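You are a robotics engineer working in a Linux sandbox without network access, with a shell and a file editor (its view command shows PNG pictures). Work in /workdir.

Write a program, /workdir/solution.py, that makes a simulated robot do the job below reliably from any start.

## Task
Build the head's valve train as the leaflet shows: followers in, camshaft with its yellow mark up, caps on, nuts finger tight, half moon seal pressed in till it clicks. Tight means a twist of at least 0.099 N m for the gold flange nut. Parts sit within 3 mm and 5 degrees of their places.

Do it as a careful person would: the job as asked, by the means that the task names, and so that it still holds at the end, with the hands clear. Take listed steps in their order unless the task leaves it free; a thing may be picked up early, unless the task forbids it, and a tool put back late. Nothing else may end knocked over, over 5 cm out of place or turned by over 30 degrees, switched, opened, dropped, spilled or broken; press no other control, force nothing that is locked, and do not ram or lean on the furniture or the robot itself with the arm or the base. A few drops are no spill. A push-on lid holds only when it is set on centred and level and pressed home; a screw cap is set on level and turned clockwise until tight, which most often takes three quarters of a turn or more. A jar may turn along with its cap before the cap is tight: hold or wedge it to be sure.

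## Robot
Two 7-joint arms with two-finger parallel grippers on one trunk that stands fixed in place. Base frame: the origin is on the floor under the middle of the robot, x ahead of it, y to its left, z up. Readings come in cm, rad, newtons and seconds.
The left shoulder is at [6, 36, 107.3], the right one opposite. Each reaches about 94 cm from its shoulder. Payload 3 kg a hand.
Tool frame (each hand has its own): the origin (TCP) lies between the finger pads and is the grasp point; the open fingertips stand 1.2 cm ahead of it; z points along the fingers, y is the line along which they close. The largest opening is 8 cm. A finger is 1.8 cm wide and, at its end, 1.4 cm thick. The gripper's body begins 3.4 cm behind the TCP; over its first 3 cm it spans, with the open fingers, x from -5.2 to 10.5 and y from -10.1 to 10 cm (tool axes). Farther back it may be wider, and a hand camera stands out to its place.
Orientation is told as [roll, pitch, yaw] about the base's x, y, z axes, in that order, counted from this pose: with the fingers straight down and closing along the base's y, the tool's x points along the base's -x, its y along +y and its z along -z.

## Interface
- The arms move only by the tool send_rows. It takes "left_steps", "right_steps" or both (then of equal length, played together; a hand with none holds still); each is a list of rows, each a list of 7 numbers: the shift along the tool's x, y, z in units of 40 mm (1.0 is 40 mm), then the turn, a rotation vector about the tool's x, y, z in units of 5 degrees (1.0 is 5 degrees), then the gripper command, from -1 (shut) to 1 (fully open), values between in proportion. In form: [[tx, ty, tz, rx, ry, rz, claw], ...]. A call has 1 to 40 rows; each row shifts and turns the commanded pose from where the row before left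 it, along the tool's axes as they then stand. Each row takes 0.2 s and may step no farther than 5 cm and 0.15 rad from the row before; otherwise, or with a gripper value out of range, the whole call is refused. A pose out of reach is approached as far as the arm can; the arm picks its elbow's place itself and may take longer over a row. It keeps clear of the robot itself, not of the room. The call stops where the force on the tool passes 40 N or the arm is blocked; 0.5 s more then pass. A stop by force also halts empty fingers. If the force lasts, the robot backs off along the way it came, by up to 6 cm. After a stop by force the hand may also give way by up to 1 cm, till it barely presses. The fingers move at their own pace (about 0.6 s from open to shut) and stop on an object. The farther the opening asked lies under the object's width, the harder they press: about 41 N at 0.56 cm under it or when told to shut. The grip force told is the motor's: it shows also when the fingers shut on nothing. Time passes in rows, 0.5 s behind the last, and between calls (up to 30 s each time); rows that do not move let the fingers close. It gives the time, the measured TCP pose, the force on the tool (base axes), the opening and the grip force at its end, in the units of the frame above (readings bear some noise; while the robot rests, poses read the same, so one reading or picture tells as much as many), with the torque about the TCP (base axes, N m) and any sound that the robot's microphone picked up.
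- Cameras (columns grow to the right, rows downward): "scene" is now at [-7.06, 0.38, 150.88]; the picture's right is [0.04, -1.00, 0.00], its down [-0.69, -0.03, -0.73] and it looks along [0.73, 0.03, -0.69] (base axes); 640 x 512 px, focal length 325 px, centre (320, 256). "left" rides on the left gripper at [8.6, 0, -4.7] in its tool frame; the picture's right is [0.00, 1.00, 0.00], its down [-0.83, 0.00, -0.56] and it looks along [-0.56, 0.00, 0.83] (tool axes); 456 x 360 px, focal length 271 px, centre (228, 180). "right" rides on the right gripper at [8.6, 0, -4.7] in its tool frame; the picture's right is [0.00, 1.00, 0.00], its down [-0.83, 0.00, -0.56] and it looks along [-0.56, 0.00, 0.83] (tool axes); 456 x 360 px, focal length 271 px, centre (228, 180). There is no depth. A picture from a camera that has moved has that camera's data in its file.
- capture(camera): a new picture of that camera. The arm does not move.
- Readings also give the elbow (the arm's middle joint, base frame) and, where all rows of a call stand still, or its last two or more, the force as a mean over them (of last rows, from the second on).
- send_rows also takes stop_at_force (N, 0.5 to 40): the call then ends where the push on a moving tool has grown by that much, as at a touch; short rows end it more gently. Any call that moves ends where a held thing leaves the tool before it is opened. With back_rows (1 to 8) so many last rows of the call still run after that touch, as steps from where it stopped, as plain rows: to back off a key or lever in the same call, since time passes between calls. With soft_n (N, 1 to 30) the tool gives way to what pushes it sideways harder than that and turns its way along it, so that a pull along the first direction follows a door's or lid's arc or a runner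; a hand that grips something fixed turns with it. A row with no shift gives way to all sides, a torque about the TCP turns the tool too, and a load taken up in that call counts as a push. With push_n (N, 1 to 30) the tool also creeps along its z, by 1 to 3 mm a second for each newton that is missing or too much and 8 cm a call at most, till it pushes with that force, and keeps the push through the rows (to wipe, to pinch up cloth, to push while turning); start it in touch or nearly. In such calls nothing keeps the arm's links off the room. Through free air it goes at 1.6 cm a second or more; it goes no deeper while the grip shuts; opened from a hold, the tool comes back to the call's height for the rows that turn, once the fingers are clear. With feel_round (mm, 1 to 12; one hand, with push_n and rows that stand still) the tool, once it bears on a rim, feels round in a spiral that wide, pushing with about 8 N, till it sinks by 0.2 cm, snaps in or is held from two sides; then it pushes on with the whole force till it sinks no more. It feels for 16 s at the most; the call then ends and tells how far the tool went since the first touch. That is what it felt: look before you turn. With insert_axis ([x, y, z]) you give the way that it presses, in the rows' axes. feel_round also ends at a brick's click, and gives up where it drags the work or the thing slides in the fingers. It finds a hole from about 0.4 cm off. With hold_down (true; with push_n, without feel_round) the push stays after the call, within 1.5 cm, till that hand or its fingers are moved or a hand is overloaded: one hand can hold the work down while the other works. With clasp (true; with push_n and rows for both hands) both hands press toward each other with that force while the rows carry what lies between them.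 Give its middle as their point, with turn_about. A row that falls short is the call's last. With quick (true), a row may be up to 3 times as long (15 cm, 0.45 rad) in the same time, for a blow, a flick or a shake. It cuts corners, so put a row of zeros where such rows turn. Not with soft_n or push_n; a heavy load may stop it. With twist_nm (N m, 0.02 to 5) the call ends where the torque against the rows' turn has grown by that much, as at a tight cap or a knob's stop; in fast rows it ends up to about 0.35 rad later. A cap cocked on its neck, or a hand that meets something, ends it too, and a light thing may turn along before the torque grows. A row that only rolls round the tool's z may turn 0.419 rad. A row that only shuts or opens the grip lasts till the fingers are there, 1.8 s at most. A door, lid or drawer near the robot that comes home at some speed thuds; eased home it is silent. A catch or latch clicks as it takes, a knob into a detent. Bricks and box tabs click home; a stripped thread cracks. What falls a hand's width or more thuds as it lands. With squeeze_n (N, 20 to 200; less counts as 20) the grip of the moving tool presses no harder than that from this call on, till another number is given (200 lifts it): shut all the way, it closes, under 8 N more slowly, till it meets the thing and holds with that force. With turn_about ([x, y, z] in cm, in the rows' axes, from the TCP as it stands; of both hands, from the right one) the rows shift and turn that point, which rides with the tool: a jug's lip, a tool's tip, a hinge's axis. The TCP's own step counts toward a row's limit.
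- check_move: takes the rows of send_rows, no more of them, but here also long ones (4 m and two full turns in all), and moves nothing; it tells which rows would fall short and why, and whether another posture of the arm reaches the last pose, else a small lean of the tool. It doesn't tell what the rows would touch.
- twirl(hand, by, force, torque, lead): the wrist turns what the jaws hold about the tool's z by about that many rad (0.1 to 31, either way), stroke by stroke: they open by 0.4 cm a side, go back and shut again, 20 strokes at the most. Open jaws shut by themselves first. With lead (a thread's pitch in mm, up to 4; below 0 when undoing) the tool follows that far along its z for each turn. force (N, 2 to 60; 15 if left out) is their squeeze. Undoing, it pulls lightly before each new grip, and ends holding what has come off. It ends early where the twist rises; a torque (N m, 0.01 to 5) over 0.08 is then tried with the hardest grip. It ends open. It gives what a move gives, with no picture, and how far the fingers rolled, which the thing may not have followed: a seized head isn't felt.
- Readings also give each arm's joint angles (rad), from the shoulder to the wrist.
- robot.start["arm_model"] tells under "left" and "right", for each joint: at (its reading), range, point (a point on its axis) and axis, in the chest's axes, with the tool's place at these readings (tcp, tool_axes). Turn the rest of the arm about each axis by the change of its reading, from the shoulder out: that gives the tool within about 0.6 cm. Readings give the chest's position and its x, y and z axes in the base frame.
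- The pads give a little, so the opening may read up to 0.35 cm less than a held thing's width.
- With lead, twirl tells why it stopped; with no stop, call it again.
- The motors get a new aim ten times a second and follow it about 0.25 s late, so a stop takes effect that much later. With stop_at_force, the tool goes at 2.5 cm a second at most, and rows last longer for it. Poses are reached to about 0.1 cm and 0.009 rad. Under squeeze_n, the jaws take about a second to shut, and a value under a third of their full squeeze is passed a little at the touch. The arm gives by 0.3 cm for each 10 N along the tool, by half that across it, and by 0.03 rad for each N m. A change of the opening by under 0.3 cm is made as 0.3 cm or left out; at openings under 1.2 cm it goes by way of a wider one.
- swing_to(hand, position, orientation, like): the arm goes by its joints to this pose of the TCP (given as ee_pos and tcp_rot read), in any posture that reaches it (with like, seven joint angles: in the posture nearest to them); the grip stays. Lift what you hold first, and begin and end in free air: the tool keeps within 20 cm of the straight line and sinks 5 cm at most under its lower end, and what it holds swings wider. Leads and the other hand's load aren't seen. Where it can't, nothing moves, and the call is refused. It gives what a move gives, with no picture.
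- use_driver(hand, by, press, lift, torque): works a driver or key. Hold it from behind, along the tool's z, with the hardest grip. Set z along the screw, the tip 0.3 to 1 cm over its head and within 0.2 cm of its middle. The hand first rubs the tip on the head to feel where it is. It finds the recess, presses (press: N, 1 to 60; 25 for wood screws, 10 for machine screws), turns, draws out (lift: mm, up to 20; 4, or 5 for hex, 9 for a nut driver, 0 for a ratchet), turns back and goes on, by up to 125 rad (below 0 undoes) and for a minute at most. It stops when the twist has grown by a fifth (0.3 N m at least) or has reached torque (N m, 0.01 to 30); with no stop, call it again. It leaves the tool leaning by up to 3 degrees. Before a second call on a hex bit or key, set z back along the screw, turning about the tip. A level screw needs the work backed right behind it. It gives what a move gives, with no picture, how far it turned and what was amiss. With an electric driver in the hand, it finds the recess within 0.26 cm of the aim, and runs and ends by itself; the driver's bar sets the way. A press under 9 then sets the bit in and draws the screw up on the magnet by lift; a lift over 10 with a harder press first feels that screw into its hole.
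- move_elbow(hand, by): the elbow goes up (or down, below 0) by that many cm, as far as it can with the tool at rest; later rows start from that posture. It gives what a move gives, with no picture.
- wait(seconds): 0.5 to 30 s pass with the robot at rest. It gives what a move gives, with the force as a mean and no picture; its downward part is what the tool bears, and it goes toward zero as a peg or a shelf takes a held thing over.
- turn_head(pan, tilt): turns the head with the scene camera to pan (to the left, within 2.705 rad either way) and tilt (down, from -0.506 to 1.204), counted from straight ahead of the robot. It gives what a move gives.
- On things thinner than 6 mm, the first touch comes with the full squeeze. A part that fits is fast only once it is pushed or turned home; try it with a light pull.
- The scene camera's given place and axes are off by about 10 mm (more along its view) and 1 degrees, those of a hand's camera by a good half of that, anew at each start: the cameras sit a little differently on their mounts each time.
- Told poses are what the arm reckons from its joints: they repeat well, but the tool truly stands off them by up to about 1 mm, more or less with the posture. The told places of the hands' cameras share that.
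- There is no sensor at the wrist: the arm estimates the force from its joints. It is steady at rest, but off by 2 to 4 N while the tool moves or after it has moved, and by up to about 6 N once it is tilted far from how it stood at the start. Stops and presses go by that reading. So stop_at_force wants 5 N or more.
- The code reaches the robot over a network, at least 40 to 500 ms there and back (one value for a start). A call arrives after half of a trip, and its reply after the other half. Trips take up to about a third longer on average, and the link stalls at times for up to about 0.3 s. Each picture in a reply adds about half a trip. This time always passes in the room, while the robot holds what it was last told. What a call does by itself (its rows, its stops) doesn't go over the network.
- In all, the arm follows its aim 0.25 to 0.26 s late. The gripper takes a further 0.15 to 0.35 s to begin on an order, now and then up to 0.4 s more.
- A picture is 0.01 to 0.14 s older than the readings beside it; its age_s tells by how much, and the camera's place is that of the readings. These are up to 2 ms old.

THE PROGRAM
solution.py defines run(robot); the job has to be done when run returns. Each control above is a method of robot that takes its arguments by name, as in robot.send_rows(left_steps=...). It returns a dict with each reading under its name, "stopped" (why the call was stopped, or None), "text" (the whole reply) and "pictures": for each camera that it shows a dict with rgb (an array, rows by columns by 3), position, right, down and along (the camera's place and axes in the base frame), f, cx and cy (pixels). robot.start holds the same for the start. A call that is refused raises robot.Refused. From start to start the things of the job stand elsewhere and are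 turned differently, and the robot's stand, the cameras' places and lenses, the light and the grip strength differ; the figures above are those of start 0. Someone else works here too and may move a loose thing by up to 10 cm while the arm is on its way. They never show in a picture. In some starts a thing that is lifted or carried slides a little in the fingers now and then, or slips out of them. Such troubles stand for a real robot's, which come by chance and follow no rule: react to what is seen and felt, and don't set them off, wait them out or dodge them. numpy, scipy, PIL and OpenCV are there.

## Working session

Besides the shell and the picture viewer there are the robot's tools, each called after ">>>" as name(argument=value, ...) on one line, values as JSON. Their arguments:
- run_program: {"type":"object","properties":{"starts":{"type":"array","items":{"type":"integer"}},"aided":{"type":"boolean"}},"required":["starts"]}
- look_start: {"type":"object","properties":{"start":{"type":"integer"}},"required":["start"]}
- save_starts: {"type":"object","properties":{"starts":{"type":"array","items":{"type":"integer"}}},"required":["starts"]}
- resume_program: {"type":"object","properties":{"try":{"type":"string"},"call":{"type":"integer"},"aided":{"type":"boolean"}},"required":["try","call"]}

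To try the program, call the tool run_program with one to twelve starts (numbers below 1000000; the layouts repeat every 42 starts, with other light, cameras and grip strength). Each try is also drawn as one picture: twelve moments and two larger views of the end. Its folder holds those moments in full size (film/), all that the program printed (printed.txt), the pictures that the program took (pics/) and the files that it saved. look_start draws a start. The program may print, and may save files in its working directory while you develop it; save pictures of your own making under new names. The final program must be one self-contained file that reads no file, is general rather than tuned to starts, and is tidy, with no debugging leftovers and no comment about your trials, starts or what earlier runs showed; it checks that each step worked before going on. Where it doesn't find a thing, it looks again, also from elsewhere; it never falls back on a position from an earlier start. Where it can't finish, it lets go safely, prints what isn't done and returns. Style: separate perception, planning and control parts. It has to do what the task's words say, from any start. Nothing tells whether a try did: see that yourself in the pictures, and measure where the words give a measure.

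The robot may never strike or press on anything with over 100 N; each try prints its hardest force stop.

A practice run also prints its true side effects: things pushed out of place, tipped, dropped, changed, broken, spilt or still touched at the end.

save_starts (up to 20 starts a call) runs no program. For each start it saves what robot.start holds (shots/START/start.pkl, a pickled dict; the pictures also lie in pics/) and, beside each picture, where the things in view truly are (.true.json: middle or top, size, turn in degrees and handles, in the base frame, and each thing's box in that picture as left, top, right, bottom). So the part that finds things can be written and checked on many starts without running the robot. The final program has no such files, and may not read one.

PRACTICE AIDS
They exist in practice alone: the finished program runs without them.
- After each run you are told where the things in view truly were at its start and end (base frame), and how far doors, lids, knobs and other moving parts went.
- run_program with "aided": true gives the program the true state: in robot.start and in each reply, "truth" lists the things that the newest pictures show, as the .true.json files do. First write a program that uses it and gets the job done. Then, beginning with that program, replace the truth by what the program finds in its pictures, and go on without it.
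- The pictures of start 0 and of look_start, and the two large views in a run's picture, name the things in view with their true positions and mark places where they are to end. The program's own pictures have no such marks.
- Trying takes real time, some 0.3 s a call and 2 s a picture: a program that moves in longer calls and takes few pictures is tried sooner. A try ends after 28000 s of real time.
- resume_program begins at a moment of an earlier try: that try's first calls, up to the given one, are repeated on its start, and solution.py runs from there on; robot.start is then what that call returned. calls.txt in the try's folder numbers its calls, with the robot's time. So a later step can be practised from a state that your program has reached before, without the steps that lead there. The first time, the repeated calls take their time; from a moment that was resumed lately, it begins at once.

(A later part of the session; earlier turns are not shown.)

```bash
cd /workdir; cat dev/src/e_planning.py
```

```text
# ============================================================================
# Planning: which arm takes a part, with which grip, and along which way
# ============================================================================

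REACH = 71.2
YAW_RANGE = 152
UPPER_ARM, FOREARM = 32.66, 39.28
UNKNOWN_TOP = BENCH_Z + 5


def wrist_at(arm, poses):
    """Where the wrist's joints meet: behind the tool, and off its axis toward the shoulder."""
    axes = poses[..., :3, 2]
    behind = poses[..., :3, 3] - WRIST_BACK * axes
    inward = arm.shoulder - behind
    inward = inward - np.sum(inward * axes, -1, keepdims=True) * axes
    return behind + WRIST_OFFSET * inward / np.linalg.norm(inward, axis=-1, keepdims=True)


def stretch(arm, poses):
    """The distance from the shoulder to the wrist, which sets what the arm can reach."""
    return np.linalg.norm(wrist_at(arm, poses) - arm.shoulder, axis=-1)


def easy_yaw(arm, positions):
    """The tool's yaw at which the wrist is in the middle of its travel."""
    way = positions - arm.shoulder
    return np.degrees(np.arctan2(way[..., 1], way[..., 0])) - 45 * arm.sign


def wrist_turn(arm, poses):
    yaws = np.degrees(np.arctan2(-poses[..., 1, 0], -poses[..., 0, 0]))
    return wrap(yaws - easy_yaw(arm, poses[..., :3, 3]))


def corner_angle(side, other_side, opposite):
    return np.degrees(np.arccos(np.clip((side ** 2 + other_side ** 2 - opposite ** 2) / (2 * side * other_side), -1, 1)))


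def posture_cost(arm, poses, reach=REACH):
    """How near each tool pose brings an arm with its elbow up to a joint's end or to a singularity."""
    way = wrist_at(arm, poses) - arm.shoulder
    span, level = np.linalg.norm(way, axis=1), np.linalg.norm(way[:, :2], axis=1)
    outward = way * [1, 1, 0] / level[:, None]
    slope = np.degrees(np.arctan2(level, -way[:, 2]))
    shoulder_lean = 165.4 - slope - corner_angle(UPPER_ARM, span, FOREARM)
    forearm_lean = slope - corner_angle(FOREARM, span, UPPER_ARM) - 12.1
    bend = forearm_lean - np.degrees(np.arctan2(np.sum(poses[:, :3, 2] * outward, 1), -poses[:, 2, 2]))
    forearm = outward * sin(forearm_lean)[:, None] - np.outer(cos(forearm_lean), [0, 0, 1])
    x, y, _ = np.einsum("nij,ni->jn", poses[:, :3, :3], forearm)
    turns = np.abs(wrist_turn(arm, poses))
    leaning_turns = np.abs(wrap(np.degrees(np.arctan2(-y, -x)) + 45 * arm.sign))
    costs = (0.5 * np.maximum(span - 69.5, 0) + 0.02 * np.maximum(np.maximum(turns, leaning_turns) - 135, 0)
             + 0.1 * np.maximum(28 - bend, 0) + 0.2 * np.maximum(12 - bend, 0) + 0.15 * np.maximum(10 - shoulder_lean, 0))
    able = (span < reach) & (turns < YAW_RANGE) & np.where(bend > 10, leaning_turns < YAW_RANGE + 10, bend > -29)
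    return np.where(able, costs, np.inf)


def within_reach(arm, pose):
    """The pose, drawn toward the shoulder as far as the arm needs."""
    inward = (arm.shoulder - pose[:3, 3]) * [1, 1, 0]
    while stretch(arm, pose) > REACH + 0.2:
        pose = shift(*0.2 * inward / np.linalg.norm(inward)) @ pose
    return pose


def bearings(arm, pose):
    """A tool pose as the shoulder sees it: heading, distance, height, the two leans, and the twist."""
    x, y, z = pose[:3, 3] - arm.shoulder
    heading = np.degrees(np.arctan2(y, x))
    rotation = Rotation.from_matrix((spin(z=-heading) @ pose @ FINGERS_DOWN)[:3, :3])
    twist = wrap(2 * np.degrees(np.arctan2(*rotation.as_quat()[2:])) + 45 * arm.sign) - 45 * arm.sign
    lean = (rotation * Rotation.from_euler("z", -twist, degrees=True)).as_rotvec(degrees=True)
    return np.array([heading, np.hypot(x, y), z, *lean[:2], twist])


def glide(arm, start, goal, step=4.0):
    """The poses from one to another in an arc round the shoulder, with the wrist turning the way that it can."""
    def poses(count):
        return [shift(*arm.shoulder) @ spin(z=heading) @ shift(distance, 0, z) @ spin(*lean) @ spin(z=twist) @ FINGERS_DOWN
                for heading, distance, z, *lean, twist in np.linspace(bearings(arm, start), bearings(arm, goal), count + 1)]

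    sample = np.array(poses(6))
    changes = inverse(sample[:-1]) @ sample[1:]
    turn = np.degrees(Rotation.from_matrix(changes[:, :3, :3]).magnitude()).max()
    return poses(int(6 * max(np.linalg.norm(changes[:, :3, 3], axis=1).max() / step, turn / 8)) + 1)[1:]


class Relief:
    """The heights of what stands on the bench, as a map in the head's frame."""

    CELL, HALF = 0.2, 60

    def __init__(self, parts, rest):
        tops = [(apply(pose, [[x + i * dx, y + j * dy, top] for i in (-1, 1) for j in (-1, 1)]))
                for pose, blocks in [(np.eye(4), FIXED_BLOCKS), (RACK_POSE, RACK_BLOCKS), (rest, REST_BLOCKS)]
                if pose is not None for x, y, dx, dy, top in blocks]
        tops += [apply(part.pose, prism.corners) for part in parts for prism in part.shape.prisms]
        heights = np.full((round(2 * self.HALF / self.CELL),) * 2, BENCH_Z, np.float32)
        for corners in sorted(tops, key=lambda corners: corners[:, 2].max()):
            cv2.fillConvexPoly(heights, cv2.convexHull(self.cells(corners)), float(corners[:, 2].max()))
        self.lean = cv2.erode(heights, np.ones((3, 3), np.uint8))
        self.tight, self.roomy = (
            cv2.dilate(heights, cv2.getStructuringElement(cv2.MORPH_ELLIPSE, (size, size))) for size in (3, 13))

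    def cells(self, points):
        cells = np.round((points[..., :2] + self.HALF) / self.CELL)
        return np.clip(cells, 0, 2 * self.HALF / self.CELL - 1).astype(np.int32)

    def hides(self, points, eye):
        """Which points lie in or behind something, as seen from the eye."""
        rays = points[..., None, :] + np.linspace(0, 0.9, 60)[:, None] ** 2 * (eye - points[..., None, :])
        columns, rows = np.moveaxis(self.cells(rays), -1, 0)
        return np.any(rays[..., 2] < self.lean[rows, columns] - 0.25, -1)

    def hit(self, eye, sight, height):
        """Where a line of sight first comes within a height of the map."""
        points = eye + np.arange(5, 60, 0.1)[:, None] * sight
        columns, rows = self.cells(points).T
        return points[np.argmax(points[:, 2] < self.lean[rows, columns] + height)]

    def room(self, points):
        """How high each set of points is over the map: reckoned tightly, and with a margin to the sides."""
        columns, rows = np.moveaxis(self.cells(points), -1, 0)
        return [(points[..., 2] - heights[rows, columns]).min(-1) for heights in (self.tight, self.roomy)]


def placed(poses, points):
    return points @ poses[:, :3, :3].transpose(0, 2, 1) + poses[:, None, :3, 3]


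def hand_at(arm, poses):
    """For each tool pose, points on the hand's body and on the forearm's end."""
    wrists = wrist_at(arm, poses)
    ahead = (wrists - arm.shoulder) * [1, 1, 0]
    ahead /= np.linalg.norm(ahead, axis=1, keepdims=True)
    axes = np.stack([ahead, np.cross(ahead, [0, 0, arm.sign]), 0 * ahead + [0, 0, 1]], 1)
    return np.concatenate([placed(poses, HAND_BODY), wrists[:, None] + FOREARM_END @ axes], 1)


def rack_gap(arm, poses):
    """How far the wrist is from the rack for each tool pose."""
    (x, y, half_x, half_y, top), = RACK_BLOCKS
    wrists = apply(inverse(RACK_POSE), wrist_at(arm, poses))
    beyond = np.c_[np.abs(wrists[:, :2] - [x, y]) - [half_x, half_y], wrists[:, 2] - top]
    return np.linalg.norm(np.maximum(beyond, 0), axis=1) - WRIST_RADIUS


def strain(arm, relief, poses, opening, reach=REACH):
    """How awkward each tool pose is; infinite where the arm cannot take it or the hand would hit something."""
    costs = posture_cost(arm, poses, reach) + 0.35 * np.maximum(4.5 - rack_gap(arm, poses), 0) ** 2
    able = np.isfinite(costs)
    body = hand_at(arm, poses[able])
    (body_room, body_margin), (finger_room, _) = (
        relief.room(body), relief.room(placed(poses[able], finger_points(opening))))
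    lowest = body[..., 2].min(1)
    cramped = 0.4 * np.maximum(UNKNOWN_TOP - lowest, 0) + 0.5 * np.clip(0.3 - body_margin, 0, 1.5)
    costs[able] += np.where((body_room > 0) & (finger_room > 0) & (lowest > BENCH_Z + 1.6), cramped, np.inf)
    for pose in arm.shunned:
        costs += 10 * np.all(np.abs(poses - pose)[:, :3] < np.c_[np.full((3, 3), 0.3), (1.5, 1.5, 4.5)], (1, 2))
    return costs


def route(arm, relief, goal, load, clearance=1.5, pace=4.0):
    """The poses from where the arm is to a goal: up as far as needed, across, and down."""
    start = arm.aim
    across = np.array([within_reach(arm, pose) for pose in [start] + glide(arm, start, goal, 1.0)])
    ahead = np.vstack([finger_points(arm.gap), finger_points(max(arm.gap, arm.opening)), load])
    points = np.concatenate([hand_at(arm, across), placed(across, ahead)], 1)
    clear = np.minimum(relief.room(points)[1], points[..., 2].min(1) - BENCH_Z - 1.3)
    height = np.max(across[:, 2, 3] + clearance - clear)
    first, last = (within_reach(arm, shift(z=max(0, height - pose[2, 3])) @ pose) for pose in (start, goal))
    way = [within_reach(arm, pose) for pose in glide(arm, first, last, pace)]
    if first[2, 3] > start[2, 3]:
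        way = [within_reach(arm, pose) for pose in glide(arm, start, shift(z=height - start[2, 3]) @ start, 2.0)] + [first] + way
    if last[2, 3] > goal[2, 3]:
        way += [last] * 2 + [within_reach(arm, pose) for pose in glide(arm, shift(z=height - goal[2, 3]) @ goal, goal, 2.0)]
    return [step for before, after in zip([start] + way, way + [goal]) for step in glide(arm, before, after, 4.8)]


def looking_at(point, distance, yaw, pitch, roll=0):
    """The tool pose whose camera has a point in the middle of its free view."""
    tool = tool_pose((0, 0, 0), yaw, pitch, roll)
    return shift(*point - apply(tool @ CAMERA_MOUNT, [0, -distance * sin(8), distance * cos(8)])) @ tool


def plan_blind_look(arm, point):
    """A tool pose that looks down on a point from so high that nothing on the bench is in the way, or None."""
    choices = np.array(list(itertools.product(range(0, 360, 30), (36, 25))))
    poses = np.array([looking_at(point, 32.5, *choice) for choice in choices])
    costs = posture_cost(arm, poses) + np.abs(sin(choices[:, 0])) + 0.15 * (36 - choices[:, 1])
    return poses[costs.argmin()] if np.isfinite(costs.min()) else None


def plan_head_look(arm, relief, turn, pitch):
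    """A tool pose with about this turn of the wrist and this pitch that shows many bolt holes, or None."""
    choices = np.array(list(itertools.product((0, -5, 5, -10, 10), (22, 26), range(-5, 56, 10), range(-30, 31, 15))))
    yaw = easy_yaw(arm, np.zeros(3)) - arm.sign * turn
    poses = np.array([looking_at([0, y, FLOOR_Z], distance, yaw, *lean) for y, distance, *lean in choices])
    cameras = poses @ CAMERA_MOUNT
    across, down, depth = np.moveaxis(placed(inverse(cameras), BOLT_HOLES), -1, 0)
    sights = cameras[:, None, :3, 3] - BOLT_HOLES
    steep = sights[..., 2] > cos(36) * np.linalg.norm(sights, axis=2)
    shown = np.sum(steep & (np.abs(across / depth) < 0.75) & (np.abs(down / depth + 0.13) < 0.44), 1)
    costs = strain(arm, relief, shift(z=-3) @ poses, 8) + np.abs(choices[:, 2:] - [pitch, 0]) @ [0.12, 0.04] - shown
    costs[(shown < 3) | (stretch(arm, poses) > REACH)] = np.inf
    return poses[costs.argmin()] if np.isfinite(costs.min()) else None


def plan_look(arms, relief, point, distance, unlike=()):
    """The arm and the tool pose that look down on a point best, and unlike cameras at some other places."""
    choices = np.array(list(itertools.product((distance, distance + 4, distance + 9), range(0, 360, 30), (42, 32, 20, 5))))
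    poses = np.array([looking_at(point, *choice) for choice in choices])
    eyes = (poses @ CAMERA_MOUNT)[:, :3, 3]
    flaws = 0.25 * (choices[:, 0] - distance) + 0.1 * (42 - choices[:, 2])
    flaws += [5 * relief.hides(point + [0, 0, 1], eye) for eye in eyes]
    for other in unlike:
        flaws += [0.15 * max(0, 40 + 5 * len(unlike) - angle_between(eye - point, other - point)) for eye in eyes]
    costs = np.array([strain(arm, relief, shift(z=-2) @ poses, 8) + flaws + 0.7 * arm.parked
                      + np.abs(wrist_turn(arm, poses) - wrist_turn(arm, arm.aim)) / 200 for arm in arms])
    if not np.isfinite(costs.min()):
        raise Trouble("no camera gets over that place")
    side, best = np.unravel_index(costs.argmin(), costs.shape)
    return arms[side], poses[best]


def tips_on(point, yaw, pitch):
    """The tool pose in which the lowest edge of the shut fingers lies on a point."""
    tool = tool_pose((0, 0, 0), yaw, pitch)
    return shift(*point - apply(tool, [-0.9 * np.sign(pitch), 0, 1.2])) @ tool


def plan_press(arms, relief, points, yaws):
    """The arm and the tool pose that set the shut fingers on one of some points most squarely."""
    choices = list(itertools.product(points, yaws, (0, -8, 8, -15, 15, -22, 22)))
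    poses = np.array([tips_on(np.array(point), yaw, pitch) for point, yaw, pitch in choices])
    leans = np.array([abs(pitch) for _, _, pitch in choices])
    costs = np.array([strain(arm, relief, shift(z=0.4) @ poses, 0) + leans / 5 + arm.parked for arm in arms])
    if not np.isfinite(costs.min()):
        raise Trouble("no fingertip gets to that place")
    side, best = np.unravel_index(costs.argmin(), costs.shape)
    return arms[side], poses[best]


@dataclass(eq=False)
class Grip:
    """The tool's pose in a part's frame, and the part's width between the pads.

    A grip that is not square reaches farther, but is only good for shifting a part on the bench.
    A part that lies twisted to the pads takes up more than its width, by the overhang.
    The grip still takes if a touch stops the hand early by its leeway.
    """

    pose: np.ndarray
    width: float
    cost: float
    square: bool = True
    overhang: float = 0.0
    leeway: float = 0.2

    @property
    def opening(self):
        return min(8.0, self.width + self.overhang + OPEN_TO_TAKE)


def grip_from_above(tips, yaw, pitch, width, roll=0, twist=0, aside=0.0, cost=0.0):
    """A grip on a part's z axis, or aside from it along y, with the fingertips' lowest corner at a given height."""
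    height = tips + 1.2 * cos(pitch) + 0.9 * abs(sin(pitch))
    slant = np.hypot(roll, twist)
    return Grip(tool_pose((0, aside, height), yaw + twist, pitch, roll), width, cost + (pitch / 22) ** 2 + slant / 2, slant == 0)


PITCHES = (0, -5, 5, -8, 8, -11, 11, -15, 15, -19, 19, -23, 23, -27, 27, 32)
SLANTS = [(pitch, roll) for pitch in range(-24, 25, 6) for roll in range(-21, 22, 3) if roll]
DEPTHS = [(0.95, 0), (1.3, 1.5), (1.7, 4)]
GRIPS = {
    FOLLOWER: [grip_from_above(tips, 0, pitch, 3.0, cost=cost) for tips, cost in DEPTHS for pitch in PITCHES]
    + [grip_from_above(1.0, 0, pitch, 3.0, roll) for pitch, roll in SLANTS],
    CAP: [grip_from_above(1.3, 0, pitch, 1.6) for pitch in PITCHES]
    + [grip_from_above(1.1, 0, pitch, 1.6, roll) for pitch, roll in SLANTS if abs(roll) < 16],
    NUT: [grip_from_above(0.3, 0, pitch, 1.3) for pitch in PITCHES],
    SEAL: [grip_from_above(-0.85, 0, pitch, 1.3) for pitch in PITCHES]
    + [grip_from_above(-0.85, 0, pitch, 1.3, roll, twist) for pitch, roll in SLANTS for twist in (0, -6, 6, -14, 14, -22, 22)]
    + [grip_from_above(-0.45 - abs(pitch) / 90, 90, pitch, 3.35, aside=aside) for pitch in PITCHES[:9] for aside in (-0.15, 0.15)]
    + [grip_from_above(-0.45 - abs(pitch) / 150, 90, pitch, 3.35, roll, cost=2) for pitch, roll in SLANTS if abs(roll) < 7],
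    CAMSHAFT: [Grip(tool_pose((0, -4.75, 0), yaw, 0, roll) @ shift(z=-0.3), 2.2, (roll / 30) ** 2)
               for yaw in (90, -90) for roll in range(-45, 46, 5)],
}
OPEN_TO_TAKE, OPEN_TO_LEAVE = 1.3, 0.7


def alike(kind, pose):
    """All the poses in which a part looks as it does in this one."""
    return np.array([pose @ spin(z=angle) for angle in range(0, 360, kind.symmetry)])


def rate_grips(choices, relief, kind, pose, slack):
    """For each pair of arm and grip that can have a part in this pose: the cost, and the tool's pose."""
    rated, poses = {}, alike(kind, pose)
    for (arm, width), group in itertools.groupby(choices, lambda choice: (choice[0], choice[1].width)):
        grips = [grip for _, grip in group]
        tools = poses @ np.array([grip.pose for grip in grips])[:, None]
        costs = strain(arm, relief, tools.reshape(-1, 4, 4), width + slack).reshape(len(grips), -1)
        for grip, options, ratings in zip(grips, tools, costs + np.abs(wrist_turn(arm, tools)) / 500):
            if np.isfinite(ratings.min()):
                rated[arm, grip] = ratings.min() + grip.cost / 2, options[ratings.argmin()]
    return rated


@dataclass
class Leg:
    """One carry of a part: to its goal or, if it is not the last leg, to a place on the bench, where it may topple."""

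    arm: object
    grip: Grip
    take: np.ndarray
    leave: np.ndarray
    last: bool
    cost: float
    topples: bool = False

    def grasps(self, gap):
        """Whether fingers at this gap have the part as planned; a pinch may turn it as it closes."""
        least, most = (-0.38 * self.grip.width, self.grip.overhang + 1.15) if self.topples else (-0.4, 0.12 if self.grip.square else 0.3)
        return least < gap - self.grip.width < most


def legs_between(takes, leaves, last, further=0.0):
    return [Leg(*choice, takes[choice][1], leaves[choice][1], last, takes[choice][0] + leaves[choice][0] + further)
            for choice in takes if choice in leaves]


def cheapest(legs):
    return min(legs, key=lambda leg: leg.cost, default=None)


def rate_goal(arms, relief, kind, goal):
    square = [grip for grip in GRIPS[kind] if grip.square]
    return rate_grips(itertools.product(arms, square), relief, kind, goal, OPEN_TO_LEAVE)


def plan_direct(arms, relief, part, goal):
    """The best way to carry a part to its goal in one leg, or None."""
    leaves = rate_goal(arms, relief, part.kind, goal)
    return cheapest(legs_between(rate_grips(leaves, relief, part.kind, part.pose, OPEN_TO_TAKE), leaves, True))


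def remoteness(arms, points):
    """How far points are from the farther shoulder."""
    return np.max([np.linalg.norm(points[..., :2] - arm.shoulder[:2], axis=-1) for arm in arms], 0)


def resting_spots(arms, relief, part, spots):
    """Of spots of (x, y, level, room), those that take a part, each with a cost; the handiest come first.

    A good spot is roomy, near the part, and well away from the bench's front edge.
    """
    size = part.kind.shape.girth
    spots = spots[spots[:, 3] > size + 0.5]
    spots = spots[relief.room(spots[:, None, :3] + np.c_[arc(size), np.full(24, 0.1)])[1] > 0]
    costs = (np.maximum(2 + size - spots[:, 3], 0) + np.interp(spots[:, 0], (-22, -19, -15), (5, 1, 0))
             + 0.04 * np.linalg.norm(spots[:, :2] - part.centre[:2], axis=1))
    chosen = []
    for k in np.argsort(costs + 0.25 * np.maximum(remoteness(arms, spots) - 76, 0)):
        if len(chosen) < 60 and all(np.linalg.norm(spots[k, :2] - other[:2]) > 1.8 for other, _ in chosen):
            chosen.append((spots[k, :3], costs[k]))
    return chosen


def plan_relay(arms, relief, part, goal, spots):
    """A leg to a place on the bench from where another arm or another grip does better, or None."""
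    kind = part.kind
    for square in (True, False):
        choices = itertools.product(arms, [grip for grip in GRIPS[kind] if grip.square == square])
        takes = rate_grips(choices, relief, kind, part.pose, OPEN_TO_TAKE)
        if takes:
            break
    takes = dict(sorted(takes.items(), key=lambda item: item[1][0])[:12])
    leaves = rate_goal(arms, relief, kind, goal)
    legs = []
    spots = resting_spots(arms, relief, part, spots) if takes and leaves else []
    for (spot, cramped), yaw in itertools.product(spots, range(0, kind.symmetry, 30)):
        place = Part(kind, np.eye(4)).resting(*spot, yaw).pose
        onward = cheapest(legs_between(rate_grips(leaves, relief, kind, place, OPEN_TO_TAKE + 0.4), leaves, True))
        if onward or remoteness(arms, place[:3, 3]) < remoteness(arms, part.centre) - 3:
            further = cramped + (onward.cost if onward else 20)
            legs += legs_between(takes, rate_grips(takes, relief, kind, place, OPEN_TO_TAKE), False, further)
        if sum(leg.cost < 20 for leg in legs) > 150:
            break
    return cheapest(legs)


SPROCKET_GRIPS = [Grip(spin(y=lean) @ tool_pose((0, SPROCKET_Y, 3.2), yaw), 0.7, (lean / 30) ** 2)
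                  for yaw in (0, 180) for lean in range(-40, 41, 5)]
LOBE_GRIPS = [Grip(spin(y=lean) @ tool_pose((0, BORES[2], 2.2), yaw), 1.4, 4 + (lean / 20) ** 2, False, leeway=0.55)
              for yaw in (0, 180) for lean in range(-45, 46, 5)]


def plan_roll(arms, relief, camshaft, roll):
    """A leg that pinches the sprocket and takes back a camshaft's roll, or as much of it as is easy; or None."""
    legs = []
    leaves = rate_grips(itertools.product(arms, SPROCKET_GRIPS), relief, CAMSHAFT, camshaft.pose, OPEN_TO_TAKE)
    for turn in np.arange(min(abs(roll), 60), 0, -10):
        takes = rate_grips(leaves, relief, CAMSHAFT, camshaft.pose @ spin(y=turn * np.sign(roll)), OPEN_TO_TAKE)
        legs += legs_between(takes, leaves, False, abs(roll) / turn * 3)
    return cheapest(legs)


def about_axis(pose, start, goal):
    """The poses from one to another that is turned from it about the y axis of a pose."""
    change = inverse(pose) @ goal @ inverse(start) @ pose
    turn = Rotation.from_matrix(change[:3, :3]).as_rotvec(degrees=True)[1]
    return [pose @ spin(y=angle) @ inverse(pose) @ start for angle in np.linspace(0, turn, int(abs(turn) / 3) + 2)]


def plan_to_rest(arms, relief, camshaft, rest):
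    """A leg that lays the camshaft on its rest, however that rolls it, or None.

    Close by the head, the hand only fits lengthwise; it then pinches the lobe by the middle of the weight.
    """
    choices = list(itertools.product(arms, GRIPS[CAMSHAFT] + LOBE_GRIPS))
    takes, leaves = (rate_grips(choices, relief, CAMSHAFT, pose, OPEN_TO_TAKE) for pose in (camshaft.pose, rest))
    return cheapest([Leg(arm, grip, take, leave, False, cost + further)
                     for (arm, grip), (cost, take) in takes.items() for (other, end), (further, leave) in leaves.items()
                     if other is arm and np.allclose(grip.pose[1], end.pose[1])])


# Where a part can be pinched however it lies: a point between the pads, their line and the width, in its frame.
PINCHES = {
    FOLLOWER: [((0, 0, z), (0, 1, 0), 3.0) for z in (0.6, 1.28, 1.95)]
    + [((0, 0, 1.28), (0, 0, 1), 2.6), ((0, 0, 1.28), (0, 0.757, 0.653), 3.9)],
    CAP: [((0, 0, 1), (1, 0, 0), 6.7)] + [((x, 0, 1.2), (0, 1, 0), 1.6) for x in (-2.4, 0, 2.4)]
    + [((x, 0, 1), (0, 0, 1), 2.0) for x in (-2.4, 2.4)],
    NUT: [((0, 0, z), (0, 1, 0), 1.4) for z in (0.2, 0.55, 0.85)] + [((0, 0, 0.55), (0, 0, 1), 1.1)],
    SEAL: [((0, 0, -0.35), (1, 0, 0), 3.35), ((0, 0, -0.7), (0, 1, 0), 1.3), ((0, 0, -0.83), (0, 0, 1), 1.67)],
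}
PINCH_PITCHES = np.arange(-25, 51, 5)


def pinch_frames(part):
    """Level frames whose y is a line along which pads can close on a part, with its width and how it lies to them.

    It lies askew by a turn about the frame's x, and twisted by a turn about its z.
    """
    poses = alike(part.kind, part.pose)
    for point, line, width in PINCHES[part.kind]:
        x, y, z = np.vstack([poses[:, :3, :3] @ line, -poses[:, :3, :3] @ line]).T
        yaws, slopes = np.degrees(np.arctan2(-x, y)), np.degrees(np.arctan2(z, np.hypot(x, y)))
        for yaw in yaws[np.abs(slopes).argmin()] + np.arange(0, 360, 10):
            k = np.argmax(y * cos(yaw) - x * sin(yaw))
            if abs(slopes[k]) < 24 and abs(wrap(yaws[k] - yaw)) < 46:
                yield shift(*apply(poses[k % len(poses)], point)) @ spin(z=yaw), width, slopes[k], wrap(yaws[k] - yaw)


def pinches(arm, relief, part):
    """The tool's pose and the grip for each way in which an arm can pinch a part as it lies.

    The pads close level, and turn a part that lies askew square to them.
    """
    leans = np.array(list(itertools.product(PINCH_PITCHES, (1, 0.6, 0.3), (0, 0.5))))
    corners = np.array([tips_on(np.array([np.sign(pitch) * (0.9 - abs(pitch) / 50 + aside), 0, 0]), 0, pitch)
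                        for pitch, _, aside in leans])
    flaws = (leans[:, 0] / 45) ** 2 + 3 * (1 - leans[:, 1]) ** 2 + 5 * leans[:, 2]
    for middle, width, askew, twist in pinch_frames(part):
        span = 2 * np.abs(apply(inverse(middle) @ part.pose, part.shape.points)[:, 1]).max() if abs(twist) > 6 else width
        tools = corners.copy()
        tools[:, 2, 3] -= leans[:, 1] * min(1.3, middle[2, 3] - part.foot - 0.15)
        costs = strain(arm, relief, middle @ tools, min(8, span + OPEN_TO_TAKE))
        costs += flaws + abs(askew) / 6 + abs(twist) / 8 + (width > 3.5)
        able = np.isfinite(costs) & (placed(middle @ tools, HAND_BODY)[..., 2].min(1) > part.foot + 0.5) & (span < 7.5)
        for tool, cost in zip(tools[able], costs[able]):
            yield middle @ tool, Grip(inverse(part.pose) @ middle @ spin(x=askew) @ tool, width, cost, False, span - width, 1.0)


def righting_cost(arms, relief, part, places):
    """For each frame in which a part is left to fall on its side, how awkward it will be to stand it up from there."""
    x, y, _ = -part.pose[:3, 2]
    tools = places @ spin(z=np.degrees(np.arctan2(y, x))) @ tips_on(np.array([-0.5, 0, 0.15]), 0, -20)
    opening = min(8, 2 * part.shape.girth + OPEN_TO_TAKE)
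    return np.minimum(12, np.min([strain(arm, relief, tools, opening) for arm in arms], 0))


def plan_rescue(arms, relief, part, spots):
    """A leg that takes a fallen or hemmed-in part to a free spot and leaves it as upright as the hand can, or None."""
    spots = resting_spots(arms, relief, part, spots)
    places = np.array([shift(*spot) @ spin(z=yaw) for spot, _ in spots for yaw in range(0, 360, 30)])
    legs = []
    for arm in arms if spots else []:
        options = list(pinches(arm, relief, part))
        in_tool = inverse(np.reshape([grip.pose for _, grip in options], (-1, 4, 4)))
        for pitch in PINCH_PITCHES if options else []:
            lean = tips_on(np.zeros(3), 0, pitch)
            tilts = np.degrees(np.arccos(np.clip((lean @ in_tool)[:, 2, 2], -1, 1)))
            falls = placed(lean @ in_tool, part.shape.points[::3])[..., 2].min(1)
            flaws = np.interp(tilts, (0, 15, 50, 180), (0, 1, 9, 24)) + 2 * np.maximum(falls, 0) + (pitch / 45) ** 2
            flaws += [grip.cost for _, grip in options]
            k = flaws.argmin()
            (take, grip), held = options[k], part.at(lean @ in_tool[k])
            leaves = places @ shift(*-held.centre[:2], -min(falls[k], -0.05)) @ lean
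            costs = flaws[k] + strain(arm, relief, leaves, grip.opening) + np.repeat([each for _, each in spots], 12)
            if tilts[k] > 20:
                costs += min(1, tilts[k] / 20 - 1) * righting_cost(arms, relief, held, places)
            if np.isfinite(costs.min()):
                legs.append(Leg(arm, grip, take, leaves[costs.argmin()], False, costs.min(), True))
    return cheapest(legs)


@dataclass
class Strokes:
    """How a nut is turned: from the first yaw clockwise by the sweep, again and again."""

    arm: object
    pitch: float
    first: float
    sweep: float


def nut_tool(stud, tips, yaw, pitch):
    return shift(*stud[:2]) @ grip_from_above(tips, yaw, pitch, 1.3).pose


def plan_strokes(arms, relief, stud, tips):
    """The arm and the lean that turn a nut farthest in one stroke with the least lean."""
    options = []
    turns = np.arange(-150, 151, 10)
    for arm, pitch in itertools.product(arms, (0, -5, -10, -15, -20, -24, 10, 20, 28)):
        yaws = easy_yaw(arm, stud) + turns
        poses = np.array([nut_tool(stud, tips, yaw, pitch) for yaw in yaws])
        costs = strain(arm, relief, poses, 2.2, REACH - 0.6 if pitch else REACH)
        for sweep in (60, 120, 180, 240):
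            windows = np.lib.stride_tricks.sliding_window_view(costs + np.abs(turns) / 1000, sweep // 10 + 1).max(1)
            cost = windows.min() + 180 / sweep + (pitch / 18) ** 2 + 0.5 * bool(pitch) + 0.3 * arm.parked
            options.append((cost, Strokes(arm, pitch, yaws[windows.argmin()] + sweep, sweep)))
    cost, strokes = min(options, key=lambda option: option[0])
    if not np.isfinite(cost):
        raise Trouble("no arm can turn the nut")
    return strokes
```

```bash
cd /workdir; cat dev/src/f_control.py; sed -n 1,330p dev/src/g_job.py
```

```text
# ============================================================================
# Control: an arm, commanded in the head's frame
# ============================================================================

class Lost(Trouble):
    """A part is not where it was thought to be."""


class Dropped(Lost):
    """A part has left the fingers."""


class Stuck(Exception):
    """The job cannot be finished."""


class Arm:
    """Sends poses as rows and keeps track of the commanded pose, its aim."""

    EASY_JOINTS = np.array([-0.6, 0.35, 0, 1.6, 0, 1.2, -0.8])

    def __init__(self, robot, side, readings):
        self.robot, self.side, self.readings = robot, side, readings
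        self.sign = 1 if side == "left" else -1
        self.origin = np.eye(4)
        self.mount = CAMERA_MOUNT
        self.aim = self.pose
        self.opening = 8.0
        self.parked = False
        self.shunned = []
        self.heard_click = False

    @property
    def pose(self):
        roll, pitch, yaw = np.degrees(self.readings[self.side + "_tcp_rot"])
        return inverse(self.origin) @ tool_pose(self.readings[self.side + "_ee_pos"], yaw, pitch, roll)

    @property
    def gap(self):
        return self.readings[self.side + "_finger_gap"]

    @property
    def shoulder(self):
        return apply(inverse(self.origin), np.add(self.readings["chest position"], [6, 36 * self.sign, 0]))

    @property
    def parking(self):
        return inverse(self.origin) @ tool_pose((60, 74 * self.sign, 112), -10 * self.sign)

    @property
    def contorted(self):
        """Whether the shoulder or the wrist has flipped over, which leaves the arm little room to move."""
        joints = np.array(self.readings[self.side + "_joint angles"])
        return np.any(np.abs(joints[[0, 2, 4]]) > [1.9, 1.5, 2.0]) or joints[5] < -0.1

    def rebase(self, origin):
        """From now on, reckons from this pose of the present frame."""
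        self.origin = self.origin @ origin
        self.aim = inverse(origin) @ self.aim

    def look(self):
        return View(self.robot.capture(camera=self.side)["pictures"][self.side], self.pose, self.mount, self.gap)

    def play(self, steps, **options):
        """Plays poses, and numbers as finger openings; tells why the robot stopped, if it did."""
        for first in range(0, len(steps), 40):
            rows = []
            for step in steps[first:first + 40]:
                pose, self.opening = (self.aim, step) if np.isscalar(step) else (step, self.opening)
                change = inverse(self.aim) @ pose
                turn = Rotation.from_matrix(change[:3, :3]).as_rotvec(degrees=True)
                rows.append(np.round([*change[:3, 3] / 4, *turn / 5, self.opening / 4 - 1], 7).tolist())
                self.aim = pose
            try:
                self.readings.update(self.robot.send_rows(**{self.side + "_steps": rows}, **options))
            except self.robot.Refused as refusal:
                self.aim = self.pose
                raise Trouble(f"a move was refused: {refusal}") from refusal
            self.heard_click |= any(sound in self.readings["text"] for sound in ("click", "snap"))
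            stop = self.readings["stopped"]
            if stop:
                self.aim = self.pose
                if "left the tool" in stop:
                    raise Dropped("the part left the fingers")
                return stop
        return None

    def off_aim(self):
        miss = inverse(self.aim) @ self.pose
        return np.linalg.norm(miss[:3, 3]) > 0.45 or Rotation.from_matrix(miss[:3, :3]).magnitude() > 0.04

    def follow(self, poses):
        """Goes through free air to the last pose and comes to rest there."""
        goal = poses[-1]
        for _ in range(3):
            stop = self.play(poses + [goal] * 2)
            if stop:
                raise Trouble(f"the {self.side} arm was stopped on its way: {stop}")
            if not self.off_aim():
                miss = inverse(self.aim) @ self.pose
                turn = Rotation.from_matrix(miss[:3, :3]).as_rotvec(degrees=True)
                self.aim = self.aim @ shift(*miss[:3, 3] / 2) @ spin(*turn / 2)
                return
            self.aim = self.pose
            poses = glide(self, self.aim, goal)
        raise Trouble(f"the {self.side} arm falls short")

    def swing_home(self):
        """Goes by the joints to the parking pose, in an easy posture."""
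        home = self.origin @ self.parking
        orientation = Rotation.from_matrix((home @ FINGERS_DOWN)[:3, :3]).as_euler("xyz")
        like = self.EASY_JOINTS * [self.sign, 1, 1, 1, 1, 1, 1]
        try:
            self.readings.update(self.robot.swing_to(
                hand=self.side, position=home[:3, 3].tolist(), orientation=orientation.tolist(), like=like.tolist()))
        except self.robot.Refused as refusal:
            raise Trouble(f"a swing was refused: {refusal}") from refusal
        self.aim = self.pose

    def lift_elbow(self):
        """Brings the elbow up, which draws the wrist in toward the shoulder."""
        with suppress(self.robot.Refused):
            self.readings.update(self.robot.move_elbow(hand=self.side, by=20))

    def go(self, goal, step=2.0):
        self.follow(glide(self, self.aim, goal, step))

    def rise(self, height):
        self.go(within_reach(self, shift(z=height) @ self.aim))

    def touch(self, goal, force, step=0.2):
        """Goes slowly toward a goal; tells whether something was in the way."""
        stop = self.play(glide(self, self.aim, goal, step) + [goal], stop_at_force=force)
        if self.off_aim():
            self.aim = self.pose
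        return stop is not None

    def feel_in(self, width_mm):
        """Feels round on a rim till the held part sinks in; tells whether it was felt to be in."""
        stop = self.play([self.aim] * 3, push_n=6, feel_round=width_mm, insert_axis=(-self.aim[2, :3]).tolist())
        self.aim = self.pose
        return "held from two sides" in (stop or "")

    def open_to(self, opening):
        self.play([float(min(opening, 8)), self.aim])

    def close(self, squeeze):
        self.play([0.0, self.aim, self.aim], squeeze_n=squeeze)

    def press(self, pose, span, force, step=0.1):
        """Presses down through a span of heights over a pose and lifts off again; returns where it stopped."""
        self.go(shift(z=span[0]) @ pose)
        self.touch(shift(z=span[1]) @ pose, force, step)
        height = self.pose[2, 3] - pose[2, 3]
        self.go(shift(z=span[0]) @ pose)
        return height


# ============================================================================
# The job
# ============================================================================

@dataclass
class Fit:
    """How a kind of part goes in, by its heights over its seat.

    It meets the head at the first, is surely inside below the second, and rests at the last.
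    It is let go at the third, or lower if the hand has room. It is carried with a clearance.
    """

    seats: list
    meets: float
    inside: float
    let_go: float
    rests: float
    squeeze: float = 60
    clearance: float = 1.5


FITS = {
    FOLLOWER: Fit([shift(0, y, -4.35) for y in BORES], 1.75, 1.35, 1.15, 0),
    CAMSHAFT: Fit([shift()], 1.5, 0.25, 0, 0, clearance=4),
    CAP: Fit([shift(0, y, 0) for y in BEARINGS], 3.1, 2.5, 1.1, 0),
    NUT: Fit([shift(x, y, 2) for y in BEARINGS for x in (-STUD_X, STUD_X)], 1.1, 0.92, 0.7, 0.7),
    SEAL: Fit([shift(0, NOTCH_Y, 0)], 0.9, 0.72, 0.6, 0.15, squeeze=25),
}
LIKENESS = {FOLLOWER: 0.36, CAMSHAFT: 0.16, CAP: 0.45, NUT: 0.28, SEAL: 0.18}
NO_LOAD = np.zeros((0, 3))
MOST_ROLL = 15
NUT_LEAD, NUT_OPENING, LOWEST_TIPS = 0.125, 2.2, 2.4


def tips_at(nut):
    """The fingertips' height for turning a nut on its stud: over its flange, and clear of the cap."""
    return max(LOWEST_TIPS, nut.pose[2, 3] + 0.3)


def seat_of(part):
    """The seat in which a part stands, or None."""
    fit, symmetry = FITS[part.kind], part.kind.symmetry
    square = part.kind in (FOLLOWER, NUT) or abs((yaw_of(part.pose) + 8) % symmetry - 8) < 8
    for seat in fit.seats if square and part.upright else []:
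        x, y, z = (part.pose - seat)[:3, 3]
        if np.hypot(x, y) < 0.35 and -0.5 < z < fit.inside:
            return seat
    return None


class Bench:
    """What is known of the bench, and the looking that keeps this up to date."""

    LOOK_FIRST = {FOLLOWER: (-7, 23), NUT: (-14, -26), CAP: (-4, -26), SEAL: (5, -26)}
    LOOK_NEXT = [(-15, -1), (-16, 20), (3, 26), (-16, 9), (-16, -12), (-8, -38), (4, -38)]

    def __init__(self, robot):
        readings = dict(robot.start)
        self.arms = [Arm(robot, side, readings) for side in ("left", "right")]
        self.parts = []
        self.rest = None
        self.surveys = []
        self.mistaken = []
        self.patience = 1
        self.taken = []

    @property
    def working_arm(self):
        return min(self.arms, key=lambda arm: arm.parked)

    def relief(self, without=None):
        return Relief([part for part in self.parts if part is not without], self.rest)

    def loose(self, kind):
        return [part for part in self.parts if part.kind is kind and not part.fitted]

    def missing(self, kind):
        return len(FITS[kind].seats) - sum(part.kind is kind for part in self.parts)

    def on_rest(self, camshaft):
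        journals = [[0, y, 0] for y in BEARINGS]
        return self.rest is not None and np.all(np.abs(apply(inverse(self.rest) @ camshaft.pose, journals) - journals) < [0.6, 1.5, 0.8])

    def spots(self, kind, rough=False):
        """Where a part may be set down: on bare bench, on the empty rest, and where other parts have stood.

        A follower's pocket only takes a follower that is set down neatly. The seal hardly shows on the dark tray.
        """
        hosts = [CAP, NUT] * (kind is not SEAL) + [FOLLOWER] * (kind is FOLLOWER and not rough)
        spots = [[*part.centre[:2], part.foot, 3.5] for part in self.taken
                 if part.kind in hosts and part.upright and part.foot < BENCH_Z + 2]
        if self.rest is not None and not self.loose(CAMSHAFT):
            spots += [[*apply(self.rest, [x, y, REST_PLATE]), 4.5 + x / 2] for x in (0, -1.9) for y in (0, -3, 3)]
        return np.vstack([*spots, bare_spots([view for _, view in self.surveys], self.relief())])

    def park(self, arm):
        def there():
            return np.linalg.norm((arm.pose - arm.parking)[:3, 3]) < 3

        for _ in range(0 if arm.parked else 3):
            with suppress(Trouble):
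                arm.follow(route(arm, self.relief(), arm.parking, NO_LOAD))
            if arm.contorted or not there():
                arm.swing_home()
            if there():
                arm.parked = True
                return
        if not arm.parked:
            raise Trouble(f"the {arm.side} arm does not get out of the way")

    def bring(self, arm, goal, hold=None):
        """Moves an arm clear of everything to a pose, with the other one out of the way."""
        for each in self.arms:
            if each is not arm or (arm.contorted and not hold):
                self.park(each)
        arm.parked = False
        if hold:
            load = apply(hold.pose, hold.part.shape.points[::3])
            way = route(arm, self.relief(hold.part), goal, load, FITS[hold.part.kind].clearance, 2.6)
        else:
            way = route(arm, self.relief(), goal, NO_LOAD)
        by_rack = rack_gap(arm, np.array(way)) < 7
        try:
            if by_rack[-1]:
                arm.follow(way[:by_rack.argmax() + 1])
                arm.lift_elbow()
                way = way[by_rack.argmax():]
            arm.follow(way)
        except Lost:
            raise
        except Trouble:
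            arm.shunned.append(goal)
            raise

    def find_head(self):
        """Looks down on the bench here and there till the head shows, and makes it the frame."""
        for arm in self.arms:
            arm.rise(max(0, 113 - arm.aim[2, 3]))
            arm.swing_home()
            arm.parked = True
        for x, y in [(74, -4), (74, -17), (66, -34), (74, 9), (72, 24), (62, 40), (58, -14), (58, 8), (66, -52)]:
            arm = self.arms[y < 0]
            pose = plan_blind_look(arm, np.array([x, y, 82.0]))
            if pose is None:
                continue
            over = within_reach(arm, shift(z=112 - pose[2, 3]) @ pose)
            arm.follow(glide(arm, arm.aim, over) + glide(arm, over, pose))
            head = find_head(arm.look())
            if head is not None:
                arm.parked = False
                for each in self.arms:
                    each.rebase(head)
                return
            arm.follow(glide(arm, arm.aim, over) + glide(arm, over, arm.parking))
        raise Stuck("the head is nowhere to be seen")

    def calibrate(self, arm):
        """Looks at the head from several sides and touches its wall, to learn where it and the camera are."""
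        calibration = Calibration()
        for turn, pitch in [(135, 45), (100, 5), (55, 35), (5, 5), (-45, 35), (-95, 15), (-135, 35), (-20, 25),
                            (75, 15), (120, 25), (140, 5)]:
            pose = plan_head_look(arm, self.relief(), turn, pitch)
            if pose is not None:
                with suppress(Trouble):
                    self.bring(arm, pose)
                    calibration.add(arm.look())
            if len(calibration.sightings) >= 6:
                break
        if len(calibration.sightings) < 4 or calibration.misfit > 0.2:
            raise Trouble(f"the {arm.side} camera does not make out the head")
        _, pose = plan_press([arm], self.relief(), [(-WALL_X, y, 0) for y in (-13, -4.75, 4.75, 13)], range(0, 360, 30))
        arm.close(20)
        self.bring(arm, calibration.head @ shift(z=2.5) @ pose)
        height = arm.press(calibration.head @ pose, (0.9, -0.9), 6)
        if abs(height) < 0.6:
            calibration.fix_height(calibration.head[2, 3] + height)
        arm.rebase(calibration.head)
        arm.mount = calibration.mount
        arm.opening = 8.0

    def overlook(self, point, distance, arms=None, unlike=()):
        """A picture from above a point, from another side if the first cannot be reached."""
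        for _ in range(3):
            arm, pose = plan_look(arms or self.arms, self.relief(), point, distance, unlike)
            arm.opening = 8.0
            with suppress(Trouble):
                self.bring(arm, pose)
                return arm.look()
        raise Trouble("no camera gets over that place")

    def survey(self, point, distance=27):
        """Looks down on a patch of the bench, and keeps the picture to compare later ones with."""
        view = self.overlook(np.array(point, float), distance)
        self.surveys.append((self.working_arm, view))
        return view

    def newcomers(self, kind, view, level, least):
        """The upright parts that a picture shows on a level, where no part is known to be; the clearest first."""
        found = []
        for part in sight_parts(kind, view, level, 6 + 2 * len(FITS[kind].seats)):
            if likeness(part, [view]) < least:
                break
            known = self.parts + found
            relief = Relief(known, self.rest)
            in_line = any(other.kind is kind and angle_between(part.centre - view.eye, other.centre - view.eye) < 1.5 for other in known)
            rests = relief.hides(part.core, view.eye).mean() < 0.15 and relief.room(part.centre[None])[0] < 4.5
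            if rests and not in_line and not self.doubted(part):
                found.append(part)
        return found

    def doubted(self, part):
        """Whether such a part was thought to lie there before, in vain, too often."""
        mistakes = [other for other in self.mistaken if other.kind is part.kind and np.linalg.norm(part.centre - other.centre) < 1]
        return len(mistakes) > self.patience

    def search(self, kind):
        """Surveys the bench, from a likely place outward, till every part of a kind is accounted for."""
        level = BENCH_Z + 0.6
        places = [*self.LOOK_FIRST.values(), *self.LOOK_NEXT]
        for place in sorted(places, key=lambda place: np.hypot(*np.subtract(place, self.LOOK_FIRST[kind]))):
            if self.missing(kind):
                with suppress(Trouble):
                    self.parts += self.newcomers(kind, self.survey([*place, level]), level, LIKENESS[kind])[:self.missing(kind)]

    def find_camshaft(self):
        """Looks here and there till the camshaft shows, and also finds its rest, which may have been shoved aside."""
        views = []
        for point in np.array([(-15, -1, REST_Z), (0, -1, 0), (-17, 9, REST_Z), (-17, -11, REST_Z)]):
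            views.append(self.overlook(point, 27))
            views.append(self.overlook(point, 27, unlike=[views[-1].eye]))
            if camshaft := spot_camshaft(views):
                camshaft.seat = seat_of(camshaft)
                self.parts.append(camshaft)
                heights = apply(camshaft.pose, [[0, y, 0] for y in BEARINGS])[:, 2]
                rest = camshaft.pose if np.abs(heights - REST_Z).max() < 0.22 else spot_rest(views, Relief(self.parts, None))
                self.rest = self.rest if rest is None else rest
                return
        raise Stuck("the camshaft is nowhere to be seen")

    def suspects(self, kind, near):
        """Places where a lost part may lie: the surveys are made again, the nearest first, and compared."""
        for arm, before in sorted(self.surveys, key=lambda survey: np.linalg.norm((survey[1].eye - near)[:2])):
            arm.opening = 8.0
            try:
                self.bring(arm, before.tool)
            except Trouble:
                continue
            view, relief = arm.look(), self.relief()
            levels = [BENCH_Z + 0.6] + [FLOOR_Z] * (kind is not FOLLOWER)
            points = [part.centre for level in levels for part in self.newcomers(kind, view, level, 0.85 * LIKENESS[kind])[:2]]
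            size = 0.8 * min(kind.shape.radius, 2.5)
            pixels = changes(before, view, self.parts + self.taken, size * view.focal / 22)
            yield from points + [relief.hit(view.eye, sight, size + 0.3) for sight in view.sights(pixels)]

    def inspect(self, kind, point):
        """Looks at a place from all round; returns how clearly a part of a kind shows there, and the part."""
        def possible(part):
            heights = relief.room(apply(part.pose, part.shape.points)[:, None])[0]
            lies = np.percentile(heights, 90) > 0.3 and heights.min() < 3 and part.foot > BENCH_Z - 0.35
            free = not (part.in_wall or any(map(part.overlaps, self.parts)) or self.doubted(part))
            return free and (lies or seat_of(part) is not None)

        relief, views = self.relief(), []
        for _ in range(5):
            with suppress(Trouble):
                views.append(self.overlook(point, 15, unlike=[view.eye for view in views]))
        part = identify(kind, views, point, possible) if len(views) > 1 else None
        if part is None:
            return 0, None
        part.seat = seat_of(part)
        return self.clarity(part, views), part

    def clarity(self, part, views):
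        """How surely some pictures show a part; 1 is beyond doubt.

        Less is asked of a follower or a cap on its side, whose flank mirrors the bench. More is asked of
        the seal, which any dark corner resembles, and of whatever looked the same in the surveys.
        """
        seen, asked = likeness(part, views), LIKENESS[part.kind]
        if part.kind in (FOLLOWER, CAP) and abs(part.pose[2, 2]) < 0.3 and not part.in_head:
            asked *= 0.69
        if part.kind is SEAL:
            asked *= 1.25
        if not any(map(part.overlaps, self.taken)) and any(agreement(part, view) > 0.85 * seen for _, view in self.surveys):
            asked *= 1.25
        return seen / asked

    def recover(self, kind, near, first=()):
        """Finds a part that has dropped, toppled or been moved, looking at some places first."""
        best, inspected = (0, None), []
        for point in itertools.chain(first, self.suspects(kind, near)):
            if all(np.linalg.norm((point - other)[:2]) > 1.5 for other in inspected):
                inspected.append(point)
                best = max(best, self.inspect(kind, point), key=lambda found: found[0])
            if best[0] > 1:
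                break
        if best[0] > 0.8:
            self.parts.append(best[1])

    def measure(self, part, leg):
        """Finds a small part's exact pose in two close pictures: one from above, one on the way down to it."""
        arm = leg.arm
        close = within_reach(arm, shift(z=3.5) @ leg.take)
        views = [self.overlook(part.centre, 15, [arm], [(close @ arm.mount)[:3, 3]])]
        arm.opening = min(8.0, leg.grip.opening + 1.5)
        self.bring(arm, close)
        views.append(arm.look())
        base = np.r_[part.centre[:2], part.foot]
        guesses = [part] + spot_parts(part, views[:1], base, 2, 1) + spot_parts(part, views, base, 2, 2, np.arange(-1, 1.1, 0.15))
        seen = max((align(guess, views, sighted_freedoms(guess, views[0], 0.35, 1.1)) for guess in guesses),
                   key=lambda each: likeness(each, views) / (1 + 0.12 * np.linalg.norm(each.centre - part.centre)))
        tilted = align(seen, views, TILT_FREEDOMS)
        seen = tilted if likeness(tilted, views) > 1.25 * likeness(seen, views) else seen
        scores = [likeness(seen, [view]) / LIKENESS[part.kind] for view in views]
        if np.mean(scores) < 1 or min(scores) < 0.65:
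            raise Lost(f"the {part.kind.name} is not where it was")
        part.pose = seen.pose

    def measure_camshaft(self, camshaft):
        """Finds the camshaft's exact pose in a picture of each half; returns its roll."""
        views = [self.overlook(apply(camshaft.pose, [0, y, 0]), 19) for y in (3, -12)]
        seen = spot_camshaft(views, camshaft.pose)
        if seen is None or np.linalg.norm(seen.centre - camshaft.centre) > 1.5:
            raise Lost("the camshaft is not where it was")
        camshaft.pose = unrolled(seen.pose)
        return self.roll(camshaft.pose, views[1])

    def roll(self, pose, view):
```

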